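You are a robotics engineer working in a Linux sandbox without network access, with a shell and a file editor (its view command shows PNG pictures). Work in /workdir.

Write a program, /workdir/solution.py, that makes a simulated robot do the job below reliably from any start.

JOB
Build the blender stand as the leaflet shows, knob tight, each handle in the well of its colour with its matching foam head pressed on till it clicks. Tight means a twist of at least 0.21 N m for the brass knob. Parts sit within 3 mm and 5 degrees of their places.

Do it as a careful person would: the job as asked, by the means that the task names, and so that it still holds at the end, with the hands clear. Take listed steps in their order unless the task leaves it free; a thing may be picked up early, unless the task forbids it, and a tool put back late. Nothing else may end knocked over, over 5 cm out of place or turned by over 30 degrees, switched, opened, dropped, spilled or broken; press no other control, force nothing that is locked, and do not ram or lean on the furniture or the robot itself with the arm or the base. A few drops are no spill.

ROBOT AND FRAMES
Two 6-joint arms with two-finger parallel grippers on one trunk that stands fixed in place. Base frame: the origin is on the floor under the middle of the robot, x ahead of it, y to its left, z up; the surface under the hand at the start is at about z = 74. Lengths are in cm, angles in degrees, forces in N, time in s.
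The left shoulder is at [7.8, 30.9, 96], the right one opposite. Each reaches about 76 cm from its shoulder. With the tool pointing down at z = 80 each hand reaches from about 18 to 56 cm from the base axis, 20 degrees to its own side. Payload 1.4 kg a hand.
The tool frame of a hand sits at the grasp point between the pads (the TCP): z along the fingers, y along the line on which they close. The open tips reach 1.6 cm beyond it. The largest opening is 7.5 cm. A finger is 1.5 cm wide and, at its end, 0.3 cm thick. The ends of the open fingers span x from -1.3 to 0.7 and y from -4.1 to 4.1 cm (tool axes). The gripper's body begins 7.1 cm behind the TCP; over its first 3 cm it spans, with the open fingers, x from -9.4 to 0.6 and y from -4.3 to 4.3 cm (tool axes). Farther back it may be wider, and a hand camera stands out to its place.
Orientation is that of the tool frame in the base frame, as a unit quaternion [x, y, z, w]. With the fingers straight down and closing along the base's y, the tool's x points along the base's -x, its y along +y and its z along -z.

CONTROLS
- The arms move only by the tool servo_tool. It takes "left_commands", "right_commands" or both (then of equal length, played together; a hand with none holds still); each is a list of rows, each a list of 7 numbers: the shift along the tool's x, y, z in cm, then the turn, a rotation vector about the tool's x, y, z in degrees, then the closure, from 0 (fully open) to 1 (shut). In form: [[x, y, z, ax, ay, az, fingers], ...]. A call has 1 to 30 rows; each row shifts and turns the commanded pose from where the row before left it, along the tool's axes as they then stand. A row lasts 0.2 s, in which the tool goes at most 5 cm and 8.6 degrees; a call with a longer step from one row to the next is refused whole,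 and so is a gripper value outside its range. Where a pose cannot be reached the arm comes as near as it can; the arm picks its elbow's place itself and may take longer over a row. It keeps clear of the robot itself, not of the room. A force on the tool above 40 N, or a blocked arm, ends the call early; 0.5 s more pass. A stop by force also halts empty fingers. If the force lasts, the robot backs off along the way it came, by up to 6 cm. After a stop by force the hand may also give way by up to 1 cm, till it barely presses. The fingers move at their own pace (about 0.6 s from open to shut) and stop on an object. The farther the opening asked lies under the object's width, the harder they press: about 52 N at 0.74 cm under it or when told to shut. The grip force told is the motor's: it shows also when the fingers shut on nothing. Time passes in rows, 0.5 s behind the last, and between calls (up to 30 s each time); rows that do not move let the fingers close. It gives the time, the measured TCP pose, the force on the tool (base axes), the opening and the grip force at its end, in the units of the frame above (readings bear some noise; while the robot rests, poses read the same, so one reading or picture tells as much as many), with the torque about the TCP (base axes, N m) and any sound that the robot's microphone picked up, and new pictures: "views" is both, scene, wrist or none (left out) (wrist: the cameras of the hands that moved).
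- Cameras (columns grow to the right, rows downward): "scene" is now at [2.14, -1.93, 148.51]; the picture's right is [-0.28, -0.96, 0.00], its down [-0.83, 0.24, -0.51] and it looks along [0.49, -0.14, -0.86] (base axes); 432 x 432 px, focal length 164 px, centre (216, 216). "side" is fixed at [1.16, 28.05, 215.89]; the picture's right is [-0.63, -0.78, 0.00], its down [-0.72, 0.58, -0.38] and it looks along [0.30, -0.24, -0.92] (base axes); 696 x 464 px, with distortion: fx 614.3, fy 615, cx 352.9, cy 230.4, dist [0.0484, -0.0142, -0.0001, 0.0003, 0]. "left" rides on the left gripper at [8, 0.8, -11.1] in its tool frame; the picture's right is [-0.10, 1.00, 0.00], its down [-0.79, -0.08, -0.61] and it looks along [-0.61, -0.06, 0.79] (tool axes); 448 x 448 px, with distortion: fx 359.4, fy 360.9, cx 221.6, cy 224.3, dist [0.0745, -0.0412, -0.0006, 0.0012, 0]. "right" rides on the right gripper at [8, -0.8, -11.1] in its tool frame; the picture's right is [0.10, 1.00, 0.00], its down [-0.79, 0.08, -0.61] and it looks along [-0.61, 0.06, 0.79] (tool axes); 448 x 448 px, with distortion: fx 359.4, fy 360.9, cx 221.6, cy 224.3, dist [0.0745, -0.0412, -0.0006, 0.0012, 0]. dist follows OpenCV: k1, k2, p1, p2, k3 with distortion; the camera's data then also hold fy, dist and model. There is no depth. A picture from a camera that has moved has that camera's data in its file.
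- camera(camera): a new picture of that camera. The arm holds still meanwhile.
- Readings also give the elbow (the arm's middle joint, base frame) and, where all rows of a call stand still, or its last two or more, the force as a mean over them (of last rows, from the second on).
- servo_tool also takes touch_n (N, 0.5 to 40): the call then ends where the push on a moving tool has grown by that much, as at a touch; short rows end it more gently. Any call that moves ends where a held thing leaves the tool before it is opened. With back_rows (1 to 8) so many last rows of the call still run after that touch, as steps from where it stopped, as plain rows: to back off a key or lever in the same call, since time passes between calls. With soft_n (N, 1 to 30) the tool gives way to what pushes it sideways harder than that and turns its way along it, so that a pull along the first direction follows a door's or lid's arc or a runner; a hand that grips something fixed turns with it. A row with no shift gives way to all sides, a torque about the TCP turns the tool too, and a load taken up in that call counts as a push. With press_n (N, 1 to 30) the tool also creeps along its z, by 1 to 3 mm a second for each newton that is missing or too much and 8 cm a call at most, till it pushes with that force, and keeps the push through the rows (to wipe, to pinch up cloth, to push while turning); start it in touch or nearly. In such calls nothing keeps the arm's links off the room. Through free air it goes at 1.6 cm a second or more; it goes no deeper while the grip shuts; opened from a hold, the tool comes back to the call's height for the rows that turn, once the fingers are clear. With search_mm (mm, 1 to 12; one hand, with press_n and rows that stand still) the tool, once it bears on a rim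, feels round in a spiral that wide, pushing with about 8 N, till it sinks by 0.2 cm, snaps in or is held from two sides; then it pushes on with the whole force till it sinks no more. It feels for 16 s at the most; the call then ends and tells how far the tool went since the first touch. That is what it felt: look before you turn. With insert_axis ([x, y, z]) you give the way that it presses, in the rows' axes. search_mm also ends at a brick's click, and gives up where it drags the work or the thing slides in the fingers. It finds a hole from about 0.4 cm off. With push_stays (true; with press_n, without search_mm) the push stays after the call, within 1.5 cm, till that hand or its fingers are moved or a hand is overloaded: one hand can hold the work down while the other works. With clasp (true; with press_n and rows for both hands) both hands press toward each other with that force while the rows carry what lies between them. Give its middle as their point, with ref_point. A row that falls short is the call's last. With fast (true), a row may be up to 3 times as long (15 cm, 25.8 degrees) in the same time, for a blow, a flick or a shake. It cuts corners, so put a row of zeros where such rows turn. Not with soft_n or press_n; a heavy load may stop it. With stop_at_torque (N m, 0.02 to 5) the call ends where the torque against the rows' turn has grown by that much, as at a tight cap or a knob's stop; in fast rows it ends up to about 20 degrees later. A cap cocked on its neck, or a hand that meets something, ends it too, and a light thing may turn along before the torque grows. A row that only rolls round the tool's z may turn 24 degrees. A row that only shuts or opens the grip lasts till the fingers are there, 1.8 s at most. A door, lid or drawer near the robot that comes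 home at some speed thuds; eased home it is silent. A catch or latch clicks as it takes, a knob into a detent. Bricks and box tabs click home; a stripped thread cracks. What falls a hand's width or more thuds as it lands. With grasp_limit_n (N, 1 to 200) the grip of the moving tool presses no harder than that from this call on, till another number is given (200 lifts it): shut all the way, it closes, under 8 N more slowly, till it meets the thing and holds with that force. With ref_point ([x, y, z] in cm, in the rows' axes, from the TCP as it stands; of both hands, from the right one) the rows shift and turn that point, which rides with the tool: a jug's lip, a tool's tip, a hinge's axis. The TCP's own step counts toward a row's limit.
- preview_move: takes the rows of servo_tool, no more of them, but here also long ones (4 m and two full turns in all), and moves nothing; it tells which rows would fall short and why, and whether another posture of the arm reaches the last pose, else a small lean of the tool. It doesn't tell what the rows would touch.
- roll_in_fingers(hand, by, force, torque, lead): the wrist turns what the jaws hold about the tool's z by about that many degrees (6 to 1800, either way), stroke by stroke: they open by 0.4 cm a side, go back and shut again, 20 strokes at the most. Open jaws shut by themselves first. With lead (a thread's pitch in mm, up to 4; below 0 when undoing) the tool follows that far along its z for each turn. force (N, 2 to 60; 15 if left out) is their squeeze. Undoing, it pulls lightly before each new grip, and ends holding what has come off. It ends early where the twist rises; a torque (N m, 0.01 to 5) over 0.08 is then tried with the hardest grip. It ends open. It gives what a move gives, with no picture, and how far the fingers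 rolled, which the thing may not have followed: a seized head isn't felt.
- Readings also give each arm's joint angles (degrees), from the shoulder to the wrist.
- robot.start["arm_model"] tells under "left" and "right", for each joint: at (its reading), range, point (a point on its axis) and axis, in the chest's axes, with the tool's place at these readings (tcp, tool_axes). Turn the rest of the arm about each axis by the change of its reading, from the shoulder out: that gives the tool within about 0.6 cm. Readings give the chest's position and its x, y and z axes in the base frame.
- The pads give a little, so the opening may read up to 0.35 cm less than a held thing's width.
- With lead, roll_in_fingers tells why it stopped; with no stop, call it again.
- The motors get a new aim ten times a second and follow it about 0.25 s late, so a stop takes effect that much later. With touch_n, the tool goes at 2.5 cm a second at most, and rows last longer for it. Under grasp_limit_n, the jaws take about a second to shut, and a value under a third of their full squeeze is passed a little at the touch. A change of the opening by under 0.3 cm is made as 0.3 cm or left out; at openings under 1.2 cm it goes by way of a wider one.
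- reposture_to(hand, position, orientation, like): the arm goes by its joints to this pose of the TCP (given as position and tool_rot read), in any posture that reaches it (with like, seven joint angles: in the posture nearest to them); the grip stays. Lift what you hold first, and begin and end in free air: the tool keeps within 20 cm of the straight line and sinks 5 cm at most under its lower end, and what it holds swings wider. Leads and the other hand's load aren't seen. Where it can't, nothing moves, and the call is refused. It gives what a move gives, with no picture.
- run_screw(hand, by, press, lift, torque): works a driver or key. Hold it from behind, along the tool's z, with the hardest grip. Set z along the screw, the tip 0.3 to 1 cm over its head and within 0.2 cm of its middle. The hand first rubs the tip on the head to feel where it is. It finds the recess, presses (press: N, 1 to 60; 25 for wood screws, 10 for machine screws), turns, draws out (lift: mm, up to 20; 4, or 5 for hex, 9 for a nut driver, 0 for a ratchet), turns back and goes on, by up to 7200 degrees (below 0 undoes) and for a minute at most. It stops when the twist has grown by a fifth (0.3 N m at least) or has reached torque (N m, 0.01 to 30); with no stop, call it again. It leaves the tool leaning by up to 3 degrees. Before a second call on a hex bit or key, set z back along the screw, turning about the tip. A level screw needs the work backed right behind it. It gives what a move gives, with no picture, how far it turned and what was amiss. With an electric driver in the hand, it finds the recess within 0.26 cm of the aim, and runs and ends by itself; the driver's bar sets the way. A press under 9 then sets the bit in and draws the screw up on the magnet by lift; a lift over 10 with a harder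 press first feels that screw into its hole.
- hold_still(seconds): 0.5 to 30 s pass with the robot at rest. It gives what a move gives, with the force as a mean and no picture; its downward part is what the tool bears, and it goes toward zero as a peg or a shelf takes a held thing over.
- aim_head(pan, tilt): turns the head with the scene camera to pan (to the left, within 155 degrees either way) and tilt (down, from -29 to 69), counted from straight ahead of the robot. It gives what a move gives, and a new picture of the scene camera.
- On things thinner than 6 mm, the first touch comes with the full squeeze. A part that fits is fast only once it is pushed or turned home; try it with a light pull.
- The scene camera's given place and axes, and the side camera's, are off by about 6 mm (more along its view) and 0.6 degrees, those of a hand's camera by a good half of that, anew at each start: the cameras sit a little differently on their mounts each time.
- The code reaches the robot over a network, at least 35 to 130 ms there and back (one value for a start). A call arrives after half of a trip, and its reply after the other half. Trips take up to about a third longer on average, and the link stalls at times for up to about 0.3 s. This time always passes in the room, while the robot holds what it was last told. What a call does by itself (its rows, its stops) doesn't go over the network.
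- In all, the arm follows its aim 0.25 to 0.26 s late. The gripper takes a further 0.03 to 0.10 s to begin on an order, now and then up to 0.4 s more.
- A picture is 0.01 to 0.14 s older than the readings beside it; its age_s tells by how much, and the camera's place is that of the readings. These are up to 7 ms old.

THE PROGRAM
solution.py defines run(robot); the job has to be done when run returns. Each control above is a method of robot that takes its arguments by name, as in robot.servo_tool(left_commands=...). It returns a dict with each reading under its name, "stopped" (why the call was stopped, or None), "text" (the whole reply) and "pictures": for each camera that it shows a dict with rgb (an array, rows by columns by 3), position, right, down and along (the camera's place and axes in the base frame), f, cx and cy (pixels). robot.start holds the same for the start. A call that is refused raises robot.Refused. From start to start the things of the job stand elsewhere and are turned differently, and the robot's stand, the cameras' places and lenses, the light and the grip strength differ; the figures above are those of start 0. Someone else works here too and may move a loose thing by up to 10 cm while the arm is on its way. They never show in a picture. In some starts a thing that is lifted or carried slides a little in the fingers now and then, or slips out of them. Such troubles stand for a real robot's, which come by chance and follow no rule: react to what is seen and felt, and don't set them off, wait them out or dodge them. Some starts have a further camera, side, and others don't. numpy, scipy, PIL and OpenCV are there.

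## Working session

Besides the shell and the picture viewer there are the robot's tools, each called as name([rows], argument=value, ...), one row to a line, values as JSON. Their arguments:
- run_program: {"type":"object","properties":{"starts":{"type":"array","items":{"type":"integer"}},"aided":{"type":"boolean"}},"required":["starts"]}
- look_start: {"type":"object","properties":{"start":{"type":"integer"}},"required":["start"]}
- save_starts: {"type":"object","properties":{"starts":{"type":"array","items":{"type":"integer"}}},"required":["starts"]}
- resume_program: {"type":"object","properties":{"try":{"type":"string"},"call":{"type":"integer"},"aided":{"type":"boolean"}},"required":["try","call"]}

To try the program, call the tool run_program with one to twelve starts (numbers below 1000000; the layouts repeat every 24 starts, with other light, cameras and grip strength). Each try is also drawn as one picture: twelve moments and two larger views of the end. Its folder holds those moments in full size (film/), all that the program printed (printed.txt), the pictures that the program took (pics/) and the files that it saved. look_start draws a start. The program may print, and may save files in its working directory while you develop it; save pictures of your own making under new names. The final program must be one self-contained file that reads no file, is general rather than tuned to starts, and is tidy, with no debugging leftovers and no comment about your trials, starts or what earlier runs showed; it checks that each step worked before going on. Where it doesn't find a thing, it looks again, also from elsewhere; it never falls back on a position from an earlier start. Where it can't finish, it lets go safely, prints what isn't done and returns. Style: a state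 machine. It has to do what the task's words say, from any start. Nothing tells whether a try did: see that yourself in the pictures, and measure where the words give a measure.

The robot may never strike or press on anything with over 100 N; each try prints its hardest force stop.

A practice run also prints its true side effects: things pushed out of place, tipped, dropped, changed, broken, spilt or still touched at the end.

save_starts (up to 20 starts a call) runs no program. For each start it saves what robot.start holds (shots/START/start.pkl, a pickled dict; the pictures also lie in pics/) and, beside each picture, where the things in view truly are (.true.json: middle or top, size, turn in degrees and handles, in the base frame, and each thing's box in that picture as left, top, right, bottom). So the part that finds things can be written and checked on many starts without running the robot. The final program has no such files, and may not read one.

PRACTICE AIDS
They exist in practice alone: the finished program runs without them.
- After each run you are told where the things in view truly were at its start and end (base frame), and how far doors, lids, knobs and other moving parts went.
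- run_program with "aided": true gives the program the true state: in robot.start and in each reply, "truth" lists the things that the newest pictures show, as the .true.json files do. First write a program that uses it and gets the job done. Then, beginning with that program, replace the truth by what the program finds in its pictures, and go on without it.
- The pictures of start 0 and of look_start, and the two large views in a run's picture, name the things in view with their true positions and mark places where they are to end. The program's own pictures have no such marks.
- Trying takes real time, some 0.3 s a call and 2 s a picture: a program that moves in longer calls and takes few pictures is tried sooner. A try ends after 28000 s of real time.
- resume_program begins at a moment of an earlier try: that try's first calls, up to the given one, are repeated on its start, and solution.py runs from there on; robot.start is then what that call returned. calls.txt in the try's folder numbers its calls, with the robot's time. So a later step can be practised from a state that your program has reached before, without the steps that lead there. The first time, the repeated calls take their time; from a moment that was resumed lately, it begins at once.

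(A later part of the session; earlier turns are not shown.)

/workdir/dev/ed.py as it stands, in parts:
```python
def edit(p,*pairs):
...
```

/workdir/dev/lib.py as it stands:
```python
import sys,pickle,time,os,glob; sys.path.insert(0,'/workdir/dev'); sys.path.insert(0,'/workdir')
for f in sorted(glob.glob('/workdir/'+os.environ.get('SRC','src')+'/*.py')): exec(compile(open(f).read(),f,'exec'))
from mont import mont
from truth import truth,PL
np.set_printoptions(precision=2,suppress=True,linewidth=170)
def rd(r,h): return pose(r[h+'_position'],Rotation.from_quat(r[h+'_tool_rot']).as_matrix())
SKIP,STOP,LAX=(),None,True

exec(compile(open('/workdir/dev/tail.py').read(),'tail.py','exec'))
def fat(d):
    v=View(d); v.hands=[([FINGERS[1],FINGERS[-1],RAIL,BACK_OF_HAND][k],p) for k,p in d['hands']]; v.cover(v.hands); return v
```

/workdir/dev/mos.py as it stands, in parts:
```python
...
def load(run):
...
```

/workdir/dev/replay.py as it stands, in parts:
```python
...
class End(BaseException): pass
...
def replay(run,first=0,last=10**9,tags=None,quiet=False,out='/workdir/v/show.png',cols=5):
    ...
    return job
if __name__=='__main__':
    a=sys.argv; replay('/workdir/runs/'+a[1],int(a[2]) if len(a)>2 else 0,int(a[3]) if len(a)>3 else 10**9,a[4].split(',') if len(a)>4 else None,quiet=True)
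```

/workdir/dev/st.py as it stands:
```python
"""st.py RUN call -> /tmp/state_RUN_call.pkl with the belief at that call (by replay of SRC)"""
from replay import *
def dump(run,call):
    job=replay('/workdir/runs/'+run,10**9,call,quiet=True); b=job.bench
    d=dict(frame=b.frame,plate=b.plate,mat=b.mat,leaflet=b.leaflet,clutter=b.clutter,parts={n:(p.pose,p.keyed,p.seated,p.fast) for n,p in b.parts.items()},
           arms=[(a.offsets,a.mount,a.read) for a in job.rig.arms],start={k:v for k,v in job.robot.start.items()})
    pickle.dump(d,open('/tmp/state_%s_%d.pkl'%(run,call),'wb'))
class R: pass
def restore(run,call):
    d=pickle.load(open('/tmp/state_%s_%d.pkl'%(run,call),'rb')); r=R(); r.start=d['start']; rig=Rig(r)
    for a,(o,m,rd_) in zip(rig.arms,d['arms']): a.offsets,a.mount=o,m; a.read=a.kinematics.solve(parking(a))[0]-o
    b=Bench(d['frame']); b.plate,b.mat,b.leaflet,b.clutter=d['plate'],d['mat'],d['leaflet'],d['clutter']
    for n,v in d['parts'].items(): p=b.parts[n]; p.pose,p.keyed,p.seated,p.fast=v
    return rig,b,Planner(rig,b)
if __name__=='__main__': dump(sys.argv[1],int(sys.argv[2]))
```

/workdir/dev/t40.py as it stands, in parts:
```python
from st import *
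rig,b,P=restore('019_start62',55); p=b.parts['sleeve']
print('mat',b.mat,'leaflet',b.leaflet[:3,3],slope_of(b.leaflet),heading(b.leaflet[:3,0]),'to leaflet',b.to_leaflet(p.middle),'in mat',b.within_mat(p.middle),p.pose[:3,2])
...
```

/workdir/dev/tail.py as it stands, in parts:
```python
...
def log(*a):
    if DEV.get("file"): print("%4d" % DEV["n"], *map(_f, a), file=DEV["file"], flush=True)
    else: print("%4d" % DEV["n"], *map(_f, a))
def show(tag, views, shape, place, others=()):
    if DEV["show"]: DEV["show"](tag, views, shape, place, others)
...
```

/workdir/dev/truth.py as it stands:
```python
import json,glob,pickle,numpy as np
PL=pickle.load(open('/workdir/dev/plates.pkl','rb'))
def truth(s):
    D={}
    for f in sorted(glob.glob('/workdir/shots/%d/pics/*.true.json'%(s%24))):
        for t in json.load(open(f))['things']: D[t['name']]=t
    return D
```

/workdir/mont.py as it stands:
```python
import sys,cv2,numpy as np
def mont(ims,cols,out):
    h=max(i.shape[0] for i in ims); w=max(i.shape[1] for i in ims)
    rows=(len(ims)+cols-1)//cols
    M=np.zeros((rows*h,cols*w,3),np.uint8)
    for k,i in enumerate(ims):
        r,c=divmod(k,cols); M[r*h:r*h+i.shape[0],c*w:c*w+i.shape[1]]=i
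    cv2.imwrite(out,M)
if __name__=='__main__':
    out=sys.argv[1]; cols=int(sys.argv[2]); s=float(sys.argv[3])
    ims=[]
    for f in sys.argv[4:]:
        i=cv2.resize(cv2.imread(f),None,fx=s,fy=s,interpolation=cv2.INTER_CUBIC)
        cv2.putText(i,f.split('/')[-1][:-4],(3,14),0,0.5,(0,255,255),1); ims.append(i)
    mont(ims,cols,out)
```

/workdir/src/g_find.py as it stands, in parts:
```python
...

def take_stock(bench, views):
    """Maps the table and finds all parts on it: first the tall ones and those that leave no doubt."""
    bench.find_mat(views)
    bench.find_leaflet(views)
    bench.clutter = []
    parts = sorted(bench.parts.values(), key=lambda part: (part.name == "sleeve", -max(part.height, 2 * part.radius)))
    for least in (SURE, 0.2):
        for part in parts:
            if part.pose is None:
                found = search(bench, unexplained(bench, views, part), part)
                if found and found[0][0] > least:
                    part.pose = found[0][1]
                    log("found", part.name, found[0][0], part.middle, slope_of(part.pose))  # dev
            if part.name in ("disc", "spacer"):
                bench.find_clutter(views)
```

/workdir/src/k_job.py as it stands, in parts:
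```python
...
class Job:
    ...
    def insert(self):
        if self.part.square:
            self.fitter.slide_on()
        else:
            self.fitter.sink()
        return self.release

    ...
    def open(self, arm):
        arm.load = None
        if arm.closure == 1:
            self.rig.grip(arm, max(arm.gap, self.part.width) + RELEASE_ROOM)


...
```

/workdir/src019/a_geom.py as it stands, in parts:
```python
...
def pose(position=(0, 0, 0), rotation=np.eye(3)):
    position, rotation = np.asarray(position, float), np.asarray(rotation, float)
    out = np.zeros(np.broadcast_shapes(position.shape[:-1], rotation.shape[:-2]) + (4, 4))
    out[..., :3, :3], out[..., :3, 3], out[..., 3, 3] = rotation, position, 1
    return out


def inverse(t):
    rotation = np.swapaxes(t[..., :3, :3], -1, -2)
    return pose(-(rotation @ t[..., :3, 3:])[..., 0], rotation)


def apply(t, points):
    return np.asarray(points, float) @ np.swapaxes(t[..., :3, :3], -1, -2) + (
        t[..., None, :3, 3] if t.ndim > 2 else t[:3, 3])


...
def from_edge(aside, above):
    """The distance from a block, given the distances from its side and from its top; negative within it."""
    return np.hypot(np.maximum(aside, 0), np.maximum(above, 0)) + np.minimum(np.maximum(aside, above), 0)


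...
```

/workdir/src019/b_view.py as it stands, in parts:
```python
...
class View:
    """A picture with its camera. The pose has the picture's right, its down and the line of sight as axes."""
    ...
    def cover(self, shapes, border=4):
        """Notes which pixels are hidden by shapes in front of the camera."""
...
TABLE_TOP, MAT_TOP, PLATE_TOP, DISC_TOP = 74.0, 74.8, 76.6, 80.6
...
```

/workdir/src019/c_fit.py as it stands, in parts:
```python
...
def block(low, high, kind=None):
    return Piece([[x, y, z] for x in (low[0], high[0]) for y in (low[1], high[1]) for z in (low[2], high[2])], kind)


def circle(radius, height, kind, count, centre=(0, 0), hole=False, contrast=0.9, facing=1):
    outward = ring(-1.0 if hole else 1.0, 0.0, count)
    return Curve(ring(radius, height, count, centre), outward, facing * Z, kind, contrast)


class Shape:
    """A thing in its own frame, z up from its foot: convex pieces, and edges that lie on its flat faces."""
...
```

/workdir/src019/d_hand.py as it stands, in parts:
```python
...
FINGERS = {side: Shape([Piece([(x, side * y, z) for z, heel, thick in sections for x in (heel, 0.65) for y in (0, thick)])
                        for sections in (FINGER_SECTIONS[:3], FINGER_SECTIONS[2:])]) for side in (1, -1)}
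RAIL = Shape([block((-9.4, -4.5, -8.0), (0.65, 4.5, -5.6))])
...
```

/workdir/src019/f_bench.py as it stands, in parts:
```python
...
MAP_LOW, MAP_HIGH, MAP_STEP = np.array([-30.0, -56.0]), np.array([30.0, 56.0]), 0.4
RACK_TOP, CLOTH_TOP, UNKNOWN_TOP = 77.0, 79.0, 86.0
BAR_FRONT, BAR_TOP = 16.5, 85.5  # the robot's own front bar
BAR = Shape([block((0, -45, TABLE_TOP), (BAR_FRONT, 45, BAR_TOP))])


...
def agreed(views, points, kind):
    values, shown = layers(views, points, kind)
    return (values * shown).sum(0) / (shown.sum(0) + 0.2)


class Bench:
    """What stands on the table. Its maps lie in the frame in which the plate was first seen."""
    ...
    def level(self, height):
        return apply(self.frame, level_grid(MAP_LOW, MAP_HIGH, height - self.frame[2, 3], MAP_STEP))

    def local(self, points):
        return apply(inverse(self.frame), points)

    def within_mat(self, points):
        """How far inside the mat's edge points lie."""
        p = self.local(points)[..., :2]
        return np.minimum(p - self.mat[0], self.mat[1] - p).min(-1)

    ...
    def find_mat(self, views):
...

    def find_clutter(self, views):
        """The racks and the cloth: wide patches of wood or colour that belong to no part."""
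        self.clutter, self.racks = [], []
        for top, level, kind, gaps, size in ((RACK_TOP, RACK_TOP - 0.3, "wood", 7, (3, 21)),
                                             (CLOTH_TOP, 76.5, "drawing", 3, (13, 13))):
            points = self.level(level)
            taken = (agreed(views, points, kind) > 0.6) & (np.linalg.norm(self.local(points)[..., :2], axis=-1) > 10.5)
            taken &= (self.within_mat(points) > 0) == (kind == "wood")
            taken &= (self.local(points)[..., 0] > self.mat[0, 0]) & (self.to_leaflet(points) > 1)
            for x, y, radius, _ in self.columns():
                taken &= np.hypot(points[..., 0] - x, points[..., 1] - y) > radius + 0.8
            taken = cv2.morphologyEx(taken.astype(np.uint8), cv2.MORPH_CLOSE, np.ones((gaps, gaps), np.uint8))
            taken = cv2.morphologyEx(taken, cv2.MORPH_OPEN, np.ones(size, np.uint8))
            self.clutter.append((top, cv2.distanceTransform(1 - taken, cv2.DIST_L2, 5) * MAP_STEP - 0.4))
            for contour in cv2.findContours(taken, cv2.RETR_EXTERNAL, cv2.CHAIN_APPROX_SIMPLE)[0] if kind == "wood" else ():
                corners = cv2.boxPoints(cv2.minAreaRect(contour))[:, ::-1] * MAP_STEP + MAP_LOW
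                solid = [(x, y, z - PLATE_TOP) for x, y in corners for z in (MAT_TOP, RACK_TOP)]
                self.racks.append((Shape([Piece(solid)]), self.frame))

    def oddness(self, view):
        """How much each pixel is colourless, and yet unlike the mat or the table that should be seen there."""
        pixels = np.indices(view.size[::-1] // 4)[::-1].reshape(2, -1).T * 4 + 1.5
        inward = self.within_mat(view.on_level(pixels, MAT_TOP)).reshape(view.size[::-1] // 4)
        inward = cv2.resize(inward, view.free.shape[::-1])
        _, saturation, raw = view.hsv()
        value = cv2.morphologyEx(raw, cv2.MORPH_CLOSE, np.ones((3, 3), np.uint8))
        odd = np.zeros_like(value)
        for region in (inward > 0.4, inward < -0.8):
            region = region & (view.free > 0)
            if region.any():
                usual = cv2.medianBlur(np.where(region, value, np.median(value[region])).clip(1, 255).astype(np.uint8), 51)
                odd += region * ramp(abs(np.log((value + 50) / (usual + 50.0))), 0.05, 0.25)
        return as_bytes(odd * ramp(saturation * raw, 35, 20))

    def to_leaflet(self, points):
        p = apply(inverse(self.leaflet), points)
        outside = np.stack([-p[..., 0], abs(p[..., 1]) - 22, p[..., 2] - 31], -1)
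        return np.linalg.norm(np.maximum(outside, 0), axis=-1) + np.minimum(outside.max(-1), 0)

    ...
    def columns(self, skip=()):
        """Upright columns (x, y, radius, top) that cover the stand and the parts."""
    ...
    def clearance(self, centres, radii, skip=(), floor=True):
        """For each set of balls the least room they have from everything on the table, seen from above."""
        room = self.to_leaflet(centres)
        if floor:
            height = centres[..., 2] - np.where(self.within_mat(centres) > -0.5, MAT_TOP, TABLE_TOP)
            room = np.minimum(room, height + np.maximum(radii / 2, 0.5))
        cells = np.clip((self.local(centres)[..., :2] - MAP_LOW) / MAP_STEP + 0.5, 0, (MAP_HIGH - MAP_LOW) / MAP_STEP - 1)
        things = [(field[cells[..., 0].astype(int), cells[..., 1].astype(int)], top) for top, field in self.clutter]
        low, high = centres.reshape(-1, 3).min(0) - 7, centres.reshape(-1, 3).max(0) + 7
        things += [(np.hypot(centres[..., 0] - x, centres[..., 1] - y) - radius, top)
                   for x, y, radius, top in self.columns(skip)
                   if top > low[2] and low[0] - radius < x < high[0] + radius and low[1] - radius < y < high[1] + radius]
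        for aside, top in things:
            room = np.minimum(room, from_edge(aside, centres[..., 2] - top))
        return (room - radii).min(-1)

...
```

View /workdir/v/show.png

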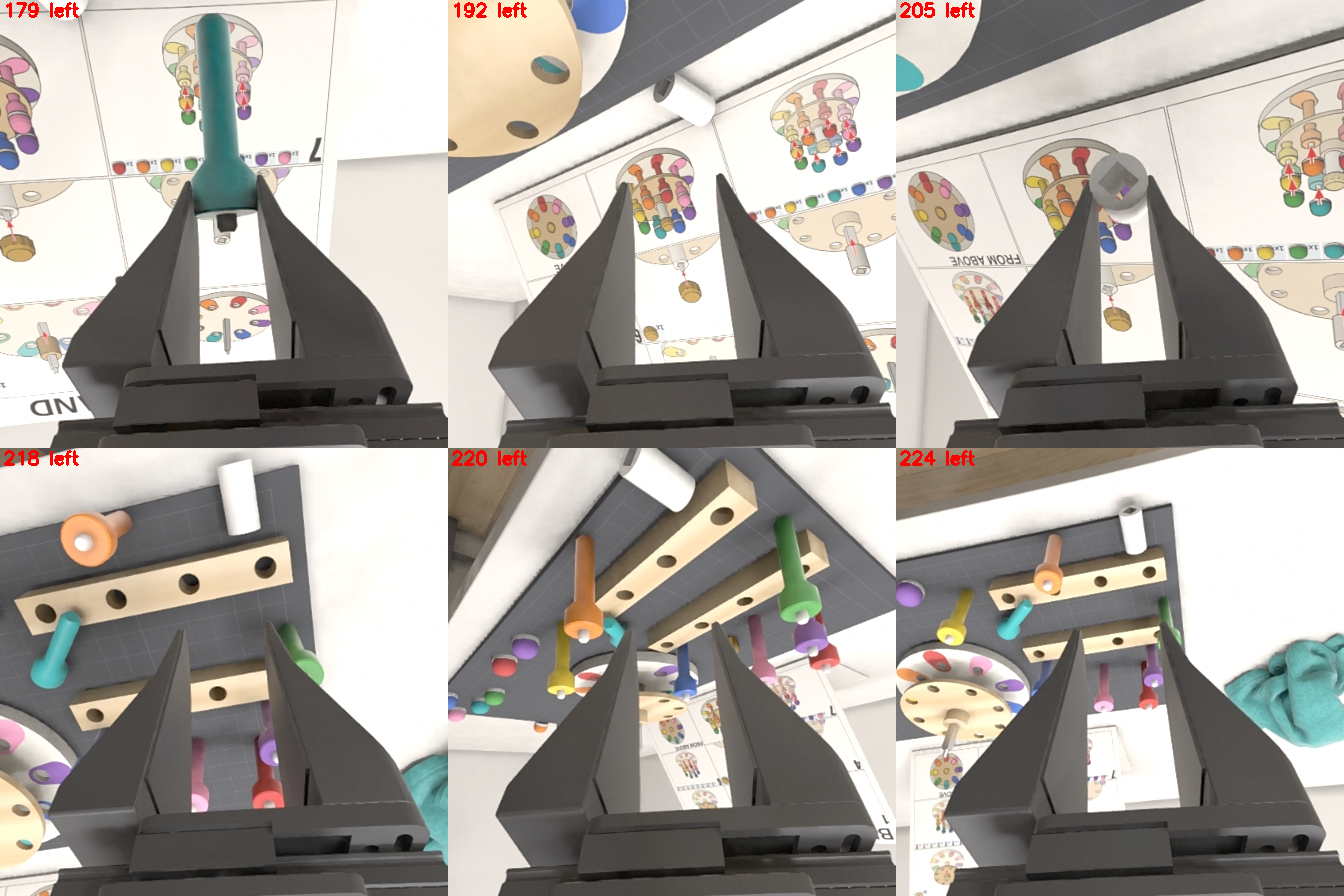

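```bash
cd /workdir && cat src/b_view.py; cd dev; for r in 48 49 50 51 52 58 59 60 65 70; do echo $r; done | xargs -P2 -I{} sh -c 'SRC=src019 python st.py 019_start{} 55 >/dev/null 2>&1'; python - <<'E'
from st import *
ims=[]
for s in (48,49,50,51,52,58,59,60,62,64,65,70):
    rig,b,P=restore('019_start%d'%s,55)
    im=np.zeros(b.clutter[0][1].shape+(3,),np.uint8); im[b.within_mat(b.level(74.8))>0]=70
    im[b.clutter[0][1]<=0]=(0,200,255); im[b.clutter[1][1]<=0]=(200,200,0)
    for x,y,r,t in b.columns():
        c=(b.local(np.array([x,y,75]))[:2]-MAP_LOW)/MAP_STEP; cv2.circle(im,(int(c[1]),int(c[0])),int(r/MAP_STEP),(255,255,255),1)
    im=np.ascontiguousarray(im[::-1,::-1]); im=cv2.resize(im,None,fx=1.5,fy=1.5); cv2.putText(im,str(s),(3,16),0,.6,(0,0,255),2); ims.append(im)
mont(ims,3,'/workdir/v/show.png')
E
```

```text
# ---------------------------------------------------------------------------------------------- pictures

COLOURS = ("teal", "blue", "purple", "pink", "red", "orange", "yellow", "green")  # the wells, counter-clockwise
MATERIALS = {  # hue, its spread, least and most saturation
    "teal": (181, 22, 0.35, 2), "blue": (224, 18, 0.35, 2), "purple": (271, 22, 0.3, 2), "pink": (333, 17, 0.2, 2),
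    "red": (361, 11, 0.35, 2), "orange": (23, 10, 0.55, 2), "yellow": (49, 10, 0.5, 2), "green": (118, 26, 0.3, 2),
    "wood": (34, 11, 0.16, 0.56), "brass": (40, 8, 0.47, 2), "shining brass": (40, 12, 0.25, 2)}


def ramp(value, low, high):
    return np.clip((value - low) / (high - low), 0, 1)


class View:
    """A picture with its camera. The pose has the picture's right, its down and the line of sight as axes."""

    def __init__(self, picture, gain=(1, 1, 1)):
        self.rgb, self.gain = np.asarray(picture["rgb"], np.uint8), np.asarray(gain, np.float32)
        self.size = np.array(self.rgb.shape[1::-1])
        axes = np.array([picture["right"], picture["down"], picture["along"]], float).T
        self.pose = pose(picture["position"], nearest_rotation(axes))
        self.focal = np.array([picture["f"], picture.get("fy", picture["f"])], float)
        self.centre = np.array([picture["cx"], picture["cy"]], float)
        self.dist = np.array(picture.get("dist", np.zeros(5)), float)
        self.masks, self.hands, self.free = {}, [], np.full(self.rgb.shape[:2], 255, np.uint8)

    @property
    def eye(self):
        return self.pose[:3, 3]

    def project(self, points):
        p = (np.asarray(points, float) - self.eye) @ self.pose[:3, :3]
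        x, y = np.moveaxis(np.clip(p[..., :2] / np.maximum(p[..., 2:], 0.1), -1.6, 1.6), -1, 0)
        k1, k2, p1, p2, k3 = self.dist
        r = np.minimum(x * x + y * y, 1.5)
        radial = 1 + r * (k1 + r * (k2 + r * k3))
        bent = np.stack([x * radial + 2 * p1 * x * y + p2 * (r + 2 * x * x),
                         y * radial + p1 * (r + 2 * y * y) + 2 * p2 * x * y], -1)
        return bent * self.focal + self.centre

    def rays(self, pixels):
        flat = ((np.asarray(pixels, float) - self.centre) / self.focal).reshape(-1, 1, 2)
        straight = cv2.undistortPoints(flat, np.eye(3), self.dist).reshape(-1, 2)
        return unit(np.c_[straight, np.ones(len(straight))] @ self.pose[:3, :3].T)

    def on_level(self, pixels, height):
        rays = self.rays(pixels)
        return self.eye + rays * ((height - self.eye[2]) / np.minimum(rays[:, 2], -1e-3))[:, None]

    def shows(self, pixels, border=3):
        return ((pixels >= border) & (pixels <= self.size - 1 - border)).all(-1)

    def colours(self, pixels):
        return sample(self.rgb, pixels, cv2.INTER_CUBIC) * 255 * self.gain

    def hsv(self):
        return np.moveaxis(cv2.cvtColor(cv2.GaussianBlur(self.rgb * self.gain, (0, 0), 0.7), cv2.COLOR_RGB2HSV), -1, 0)

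    def mask(self, kind):
        """How much each pixel looks like a material."""
        if kind not in self.masks:
            self.masks[kind] = as_bytes(self.likeness(kind))
        return self.masks[kind]

    def likeness(self, kind):
        if kind == "bright":
            return self.rgb @ self.gain / (3 * 255)
        hue, saturation, value = self.hsv()
        if kind == "value":
            return value / 255
        if kind in ("white", "trim"):
            return np.maximum(ramp(saturation, 0.3, 0.18), ramp(value, 60, 40))
        if kind == "drawing":
            return cv2.GaussianBlur(ramp(saturation * value, 12, 40), (0, 0), 1.5)
        middle, width, least, most = MATERIALS[kind]
        vivid = np.maximum(ramp(saturation * value, 7, 17), ramp(saturation, 0.6, 0.8) * ramp(value, 4, 9))
        return (ramp(abs(wrap(hue - middle)), width + 3, width - 3) * ramp(saturation, least - 0.06, least + 0.06)
                * ramp(saturation, most + 0.06, most - 0.06) * vivid)

    def cover(self, shapes, border=4):
        """Notes which pixels are hidden by shapes in front of the camera."""
        free = np.full_like(self.free, 255)
        for shape, place in shapes:
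            for piece, _, pixels in shape.outlines(self, place):
                if (apply(place, piece.middle) - self.eye) @ self.pose[:3, 2] > 2:
                    cv2.fillConvexPoly(free, np.rint(pixels).astype(np.int32), 0)
        self.free = np.minimum(self.free, cv2.erode(free, np.ones((2 * border + 1,) * 2, np.uint8)))

    def without(self, shapes):
        """The same picture with some more shapes left out."""
        view = copy.copy(self)
        view.cover(shapes, 2)
        return view


def as_bytes(shares):
    return np.rint(255 * np.clip(shares, 0, 1)).astype(np.uint8)


def sample(image, pixels, smooth=cv2.INTER_LINEAR):
    """The values of an image of bytes at some pixels, from 0 to 1."""
    pixels = np.asarray(pixels, np.float32)
    grid = pixels.reshape(-1, pixels.shape[-2], 2)
    out = cv2.remap(image, grid[..., 0], grid[..., 1], smooth, borderMode=cv2.BORDER_CONSTANT)
    return out.reshape(pixels.shape[:-1] + image.shape[2:]) / np.float32(255)


def level_grid(low, high, height, step):
    x, y = np.meshgrid(np.arange(low[0], high[0], step), np.arange(low[1], high[1], step), indexing="ij")
    return np.stack([x, y, 0 * x + height], -1)


TABLE_TOP, MAT_TOP, PLATE_TOP, DISC_TOP = 74.0, 74.8, 76.6, 80.6


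def spot_plate(view, low, high):
    """Rough pose of the base plate within a rectangle, from the ring of its colours, and how well they match."""
    step, reach = 0.4, 20
    grid = level_grid(np.subtract(low, reach * step), np.add(high, reach * step), PLATE_TOP, step)
    pixels = view.project(grid)
    fields = [cv2.GaussianBlur(sample(view.mask(colour), pixels), (0, 0), 1.5) for colour in COLOURS]
    rows, columns = np.array(grid.shape[:2]) - 2 * reach
    best = (0.0, None)
    for yaw in np.arange(0, 360, 4.0):
        score = 0
        for k, field in enumerate(fields):
            i, j = np.rint(about(Z, yaw + 45 * k)[:2, 0] * 7.8 / step).astype(int) + reach
            score = score + field[i:i + rows, j:j + columns]
        i, j = np.unravel_index(score.argmax(), score.shape)
        if score[i, j] > best[0]:
            best = (float(score[i, j]), pose(grid[i + reach, j + reach], about(Z, yaw)))
    return best[1], best[0]
```

View /workdir/v/show.png

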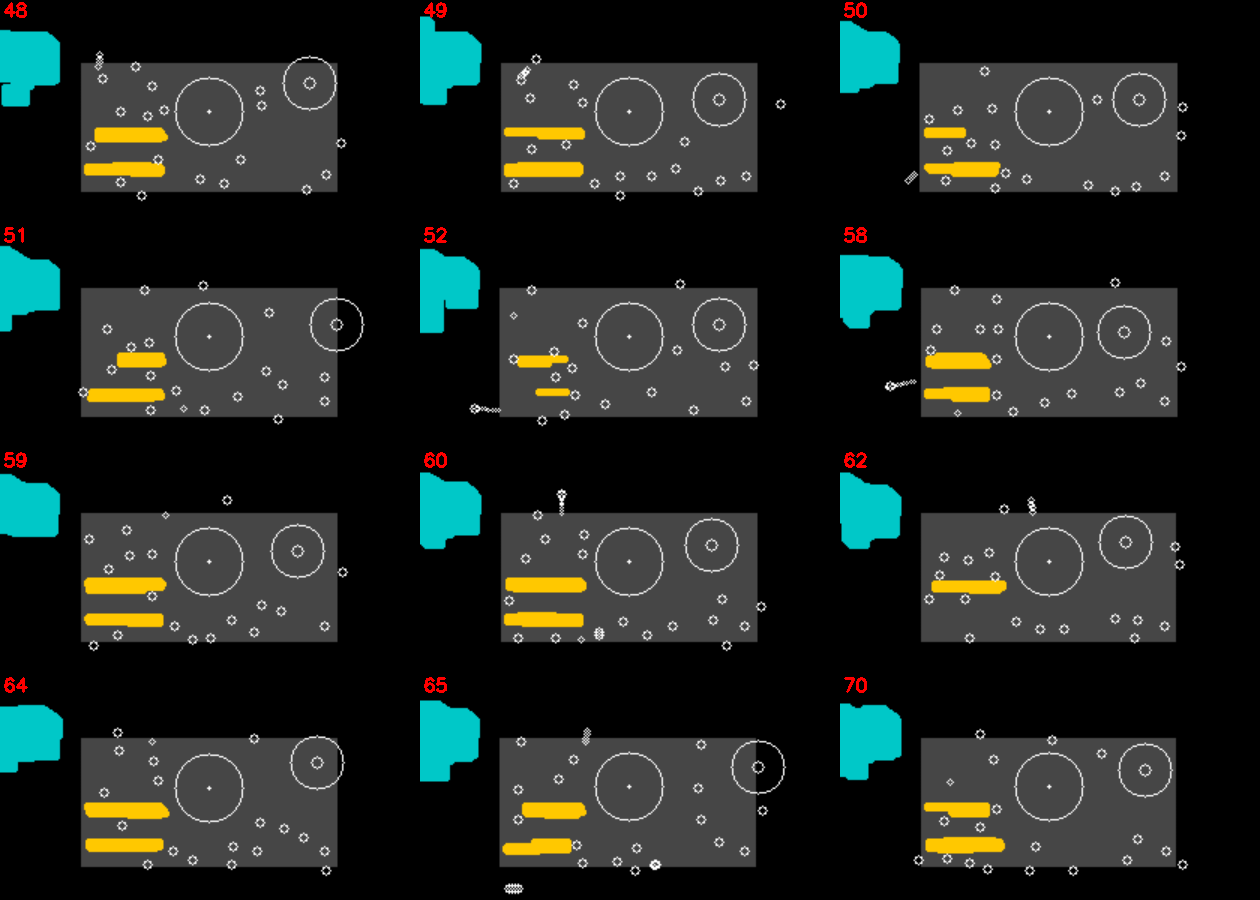

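```bash
cd /workdir/dev && cat > sv.py <<'E'
"""sv.py RUN: saves the survey views of a run"""
from replay import *
import lib
class Stop(BaseException): pass
def grab(run):
    def ts(bench,views):
        pickle.dump((bench.plate,[(v.rgb,v.gain,v.pose,v.focal,v.centre,v.dist,[([FINGERS[1],FINGERS[-1],RAIL].index(s),p) for s,p in v.hands]) for v in views]),open('/workdir/sv/%s.pk2'%run,'wb')); raise End()
    vars(lib)['take_stock']=ts; replay('/workdir/runs/'+run,10**9,10**9,quiet=True)
def views_of(run):
    B,V=pickle.load(open('/workdir/sv/%s.pk2'%run,'rb')); out=[]
    for rgb,gain,T,f,c,d,h in V:
        v=View(dict(rgb=rgb,right=T[:3,0],down=T[:3,1],along=T[:3,2],position=T[:3,3],f=f[0],fy=f[1],cx=c[0],cy=c[1],dist=d),gain)
        v.hands=[([FINGERS[1],FINGERS[-1],RAIL][k],p) for k,p in h]; v.cover(v.hands); out.append(v)
    return B,out
if __name__=='__main__': grab(sys.argv[1])
E
ls ../sv | head -30; df -h /workdir | tail -1; ls ../runs | grep "019\|017\|016" | xargs -P2 -I{} sh -c 'python sv.py {} 2>&1 | tail -1'; ls ../sv/*.pk2 | wc -l; python - <<'E'
from sv import *
ims=[]
for r in ('019_start62','019_start52','019_start51','019_start65','019_start50','019_start59'):
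    B,V=views_of(r); b=Bench(B); b.find_mat(V); pts=b.level(RACK_TOP-0.2)
    print(r,V[0].gain,V[-1].gain)
    for k in ('wood','bright'):
        im=(255*agreed(V,pts,k)).astype(np.uint8)[::-1,::-1][40:140,35:250]; im=cv2.resize(cv2.cvtColor(im,8),None,fx=2,fy=2); cv2.putText(im,r[9:],(3,16),0,.6,(0,0,255),2); ims.append(im)
mont(ims,2,'/workdir/v/show.png')
E
```

```text
015_start13.pkl
015_start18.pkl
015_start20.pkl
015_start3.pkl
015_start7.pkl
015_start9.pkl
/dev/vda        252G  5.2G   77G   7% /
FileNotFoundError: [Errno 2] No such file or directory: '/workdir/runs/017_start19/log.pkl'
FileNotFoundError: [Errno 2] No such file or directory: '/workdir/runs/017_start21/log.pkl'
FileNotFoundError: [Errno 2] No such file or directory: '/workdir/runs/017_start23/log.pkl'
FileNotFoundError: [Errno 2] No such file or directory: '/workdir/runs/017_start25/log.pkl'
FileNotFoundError: [Errno 2] No such file or directory: '/workdir/runs/017_start34/log.pkl'
FileNotFoundError: [Errno 2] No such file or directory: '/workdir/runs/017_start35/log.pkl'
FileNotFoundError: [Errno 2] No such file or directory: '/workdir/runs/017_start46/log.pkl'
FileNotFoundError: [Errno 2] No such file or directory: '/workdir/runs/017_start5/log.pkl'
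22
019_start62 [0.78 0.78 0.78] [0.93 0.92 0.91]
019_start52 [1.   1.04 1.13] [0.95 0.99 1.09]
019_start51 [0.94 0.99 1.08] [1.04 1.11 1.2 ]
019_start65 [0.93 0.98 1.02] [0.92 0.92 0.94]
019_start50 [1.08 1.11 1.21] [1.13 1.13 1.22]
019_start59 [1.07 1.08 1.12] [1.07 1.12 1.21]
```

View /workdir/v/show.png

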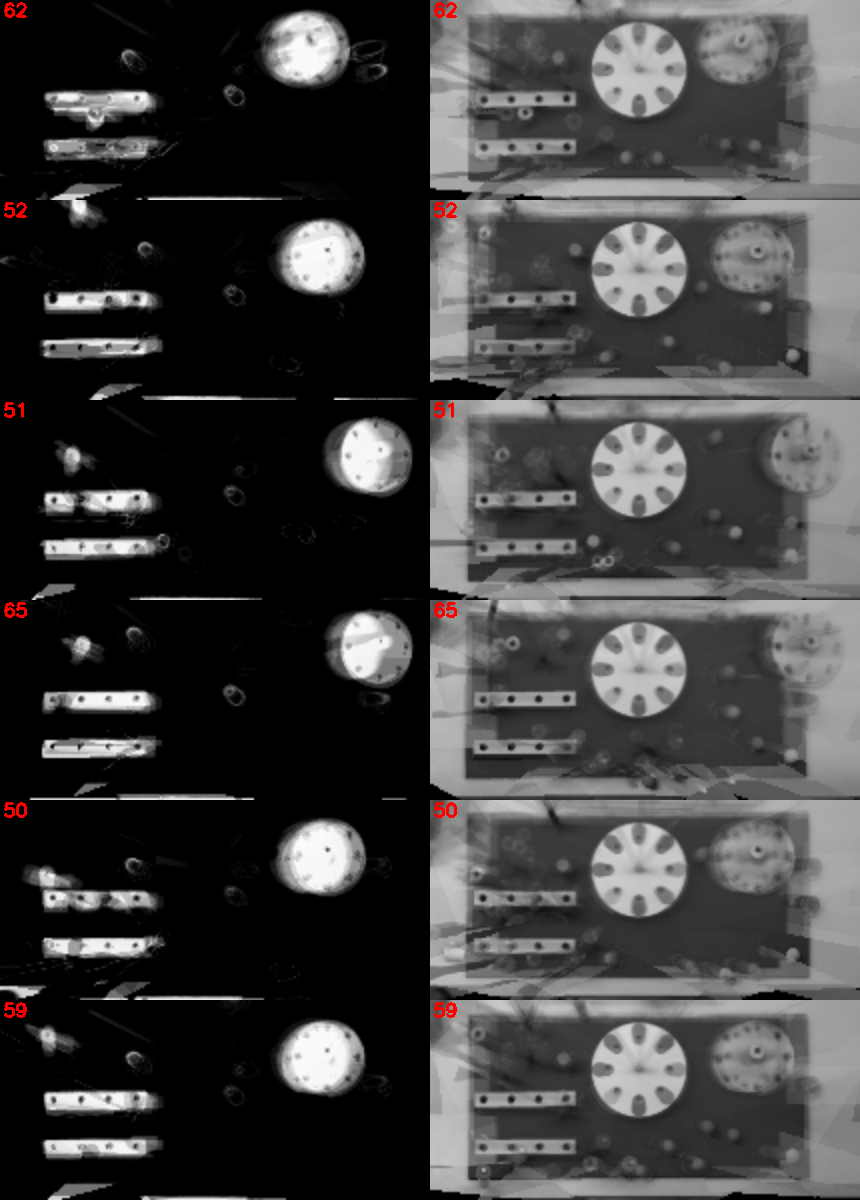

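```bash
cd /workdir && grep -n "def from_edge" -A4 src/*.py; grep -n "^def block" -A4 src/*.py; grep -n "clutter\|racks" src/*.py | cut -c1-150; cat > /tmp/e2.py <<'E'
import sys; sys.path.insert(0,'/workdir/dev')
from ed import edit
edit('f_bench.py', '''RACK_TOP, CLOTH_TOP, UNKNOWN_TOP = 77.0, 79.0, 86.0
''', '''RACK_TOP, CLOTH_TOP, UNKNOWN_TOP = 77.0, 79.0, 86.0
RACK_HALF = np.array([1.6, 10.3])
RACK = Shape([block((*-RACK_HALF, MAT_TOP - RACK_TOP), (*RACK_HALF, 0))])
''', ('    def find_clutter(self, views):', '    def oddness('), '''    def find_racks(self, views):
        """The two racks are the bars of wood that stand out most from the mat."""
        points, self.racks = self.level(RACK_TOP), []
        wood = agreed(views, points - 0.2 * Z, "wood") * agreed(views, points - 0.2 * Z, "bright")
        fill = (cv2.blur(wood, (51, 7)) - cv2.blur(wood, (51, 21))) * (self.within_mat(points) > 2)
        while len(self.racks) < 2 and fill.max() > 0.08:
            row, column = np.unravel_index(fill.argmax(), fill.shape)
            self.racks.append((RACK, pose(points[row, column], self.frame[:3, :3])))
            log("rack", self.local(points[row, column]), fill.max())  # dev
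            fill[max(row - 9, 0):row + 10] = 0

    def find_cloth(self, views):
        """The cloth is a wide patch of colour beside the mat that belongs to no part."""
        points = self.level(76.5)
        taken = (agreed(views, points, "drawing") > 0.6) & (self.within_mat(points) < 0)
        taken &= (self.local(points)[..., 0] > self.mat[0, 0]) & (self.to_leaflet(points) > 1)
        for x, y, radius, _ in self.columns():
            taken &= np.hypot(points[..., 0] - x, points[..., 1] - y) > radius + 0.8
        taken = cv2.morphologyEx(taken.astype(np.uint8), cv2.MORPH_CLOSE, np.ones((3, 3), np.uint8))
        taken = cv2.morphologyEx(taken, cv2.MORPH_OPEN, np.ones((13, 13), np.uint8))
        self.clutter = [(CLOTH_TOP, cv2.distanceTransform(1 - taken, cv2.DIST_L2, 5) * MAP_STEP - 0.4)]

''', '''        low, high = centres.reshape(-1, 3).min(0) - 7''', '''        things += [(from_edge(*np.moveaxis(abs(apply(inverse(place), centres)[..., :2]) - RACK_HALF, -1, 0)), RACK_TOP)
                   for _, place in self.racks]
        low, high = centres.reshape(-1, 3).min(0) - 7''')
edit('g_find.py', '''    bench.clutter = []
''', '''    bench.find_racks(views)
    bench.clutter = []
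''', '''                bench.find_clutter(views)''', '''                bench.find_cloth(views)''')
E
python /tmp/e2.py; cd dev; cat > t41.py <<'E'
from sv import *
for r in sys.argv[1:]:
    B,V=views_of(r); b=Bench(B); b.find_mat(V); print(r,end=' '); b.find_racks(V)
E
python t41.py $(ls ../sv/*.pk2 | xargs -n1 basename | sed 's/.pk2//') | paste - -
```

```text
src/a_geom.py:101:def from_edge(aside, above):
src/a_geom.py-102-    """The distance from a block, given the distances from its side and from its top; negative within it."""
src/a_geom.py-103-    return np.hypot(np.maximum(aside, 0), np.maximum(above, 0)) + np.minimum(np.maximum(aside, above), 0)
src/a_geom.py-104-
src/a_geom.py-105-
src/c_fit.py:43:def block(low, high, kind=None):
src/c_fit.py-44-    return Piece([[x, y, z] for x in (low[0], high[0]) for y in (low[1], high[1]) for z in (low[2], high[2])], kind)
src/c_fit.py-45-
src/c_fit.py-46-
src/c_fit.py-47-def circle(radius, height, kind, count, centre=(0, 0), hole=False, contrast=0.9, facing=1):
src/f_bench.py:30:        self.clutter, self.racks = [(UNKNOWN_TOP, np.zeros(self.level(0).shape[:2]))], []
src/f_bench.py:94:    def find_clutter(self, views):
src/f_bench.py:95:        """The racks and the cloth: wide patches of wood or colour that belong to no part."""
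src/f_bench.py:96:        self.clutter, self.racks = [], []
src/f_bench.py:107:            self.clutter.append((top, cv2.distanceTransform(1 - taken, cv2.DIST_L2, 5) * MAP_STEP - 0.4))
src/f_bench.py:111:                self.racks.append((Shape([Piece(solid)]), self.frame))
src/f_bench.py:163:        things = [(field[cells[..., 0].astype(int), cells[..., 1].astype(int)], top) for top, field in self.clutter]
src/f_bench.py:173:        return [(POST, self.plate)] * ("post" not in skip) + [(PLATE, self.plate), (BAR, pose())] + self.racks + [
src/g_find.py:183:    views = [view.without(others + bench.racks + [(PLATE, bench.plate), (POST, bench.plate)]) for view in views]
src/g_find.py:193:    bench.clutter = []
src/g_find.py:203:                bench.find_clutter(views)
016_start0    0 rack [-6.00 22.40 0.42] 0.31	   0 rack [-15.60 22.80 0.42] 0.30
016_start13    0 rack [-6.00 22.80 0.41] 0.29	   0 rack [-15.60 22.80 0.41] 0.19
016_start18    0 rack [-15.60 22.80 0.40] 0.29	   0 rack [-6.00 22.40 0.40] 0.23
016_start20    0 rack [-6.00 22.80 0.41] 0.31	   0 rack [-15.60 22.80 0.41] 0.21
016_start4    0 rack [-6.00 22.80 0.41] 0.22	   0 rack [-15.60 22.80 0.41] 0.18
016_start9    0 rack [-15.60 22.80 0.40] 0.30	   0 rack [-6.00 22.80 0.40] 0.27
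017_start15    0 rack [-15.60 22.80 0.40] 0.30	   0 rack [-6.00 22.80 0.40] 0.30
017_start36    0 rack [-6.00 22.80 0.41] 0.31	   0 rack [-15.60 22.80 0.41] 0.29
017_start41    0 rack [-6.00 22.80 0.42] 0.26	   0 rack [-15.60 22.80 0.42] 0.16
017_start6    0 rack [-6.00 22.80 0.41] 0.31	   0 rack [-15.60 22.80 0.41] 0.24
019_start48    0 rack [-6.00 22.80 0.41] 0.31	   0 rack [-15.60 22.80 0.41] 0.28
019_start49    0 rack [-15.60 22.80 0.40] 0.28	   0 rack [-6.00 22.80 0.40] 0.24
019_start50    0 rack [-15.60 22.80 0.42] 0.26	   0 rack [-6.00 22.80 0.42] 0.20
019_start51    0 rack [-15.60 22.40 0.41] 0.26	   0 rack [-6.00 22.40 0.41] 0.23
019_start52    0 rack [-6.00 22.80 0.41] 0.20	   0 rack [-15.60 22.80 0.41] 0.17
019_start58    0 rack [-15.60 22.80 0.39] 0.25	   0 rack [-6.00 22.80 0.39] 0.24
019_start59    0 rack [-15.60 22.80 0.41] 0.29	   0 rack [-6.00 22.80 0.41] 0.27
019_start60    0 rack [-6.00 22.80 0.39] 0.32	   0 rack [-15.60 22.80 0.39] 0.30
019_start62    0 rack [-6.00 22.40 0.40] 0.21	   0 rack [-15.60 22.80 0.40] 0.15
019_start64    0 rack [-6.00 22.80 0.41] 0.28	   0 rack [-15.60 22.80 0.41] 0.28
019_start65    0 rack [-6.00 22.80 0.42] 0.28	   0 rack [-15.60 22.80 0.42] 0.23
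019_start70    0 rack [-15.60 22.80 0.41] 0.26	   0 rack [-6.00 22.80 0.41] 0.20
```

```bash
cd /workdir && ls && wc -l src/*.py && ls runs | tail -30
```

```text
build.py
dev
dhov.pkl
k16.pkl
k17.pkl
lg.sh
mont.py
pics
runs
shots
solution.py
src
src016
src017
src019
start0
sv
up.py
v
   195 src/a_geom.py
   134 src/b_view.py
   187 src/c_fit.py
    31 src/d_hand.py
   178 src/e_parts.py
   181 src/f_bench.py
   204 src/g_find.py
   127 src/g_measure.py
   282 src/h_arm.py
   289 src/i_plan.py
   145 src/j_scout.py
   254 src/j_seat.py
   308 src/k_job.py
  2515 total
016_start4
016_start9
017_start15
017_start19
017_start21
017_start23
017_start25
017_start34
017_start35
017_start36
017_start41
017_start46
017_start5
017_start6
018_start3
019_start48
019_start49
019_start50
019_start51
019_start52
019_start58
019_start59
019_start60
019_start62
019_start64
019_start65
019_start70
020_start64
021_start62
021_start64
```

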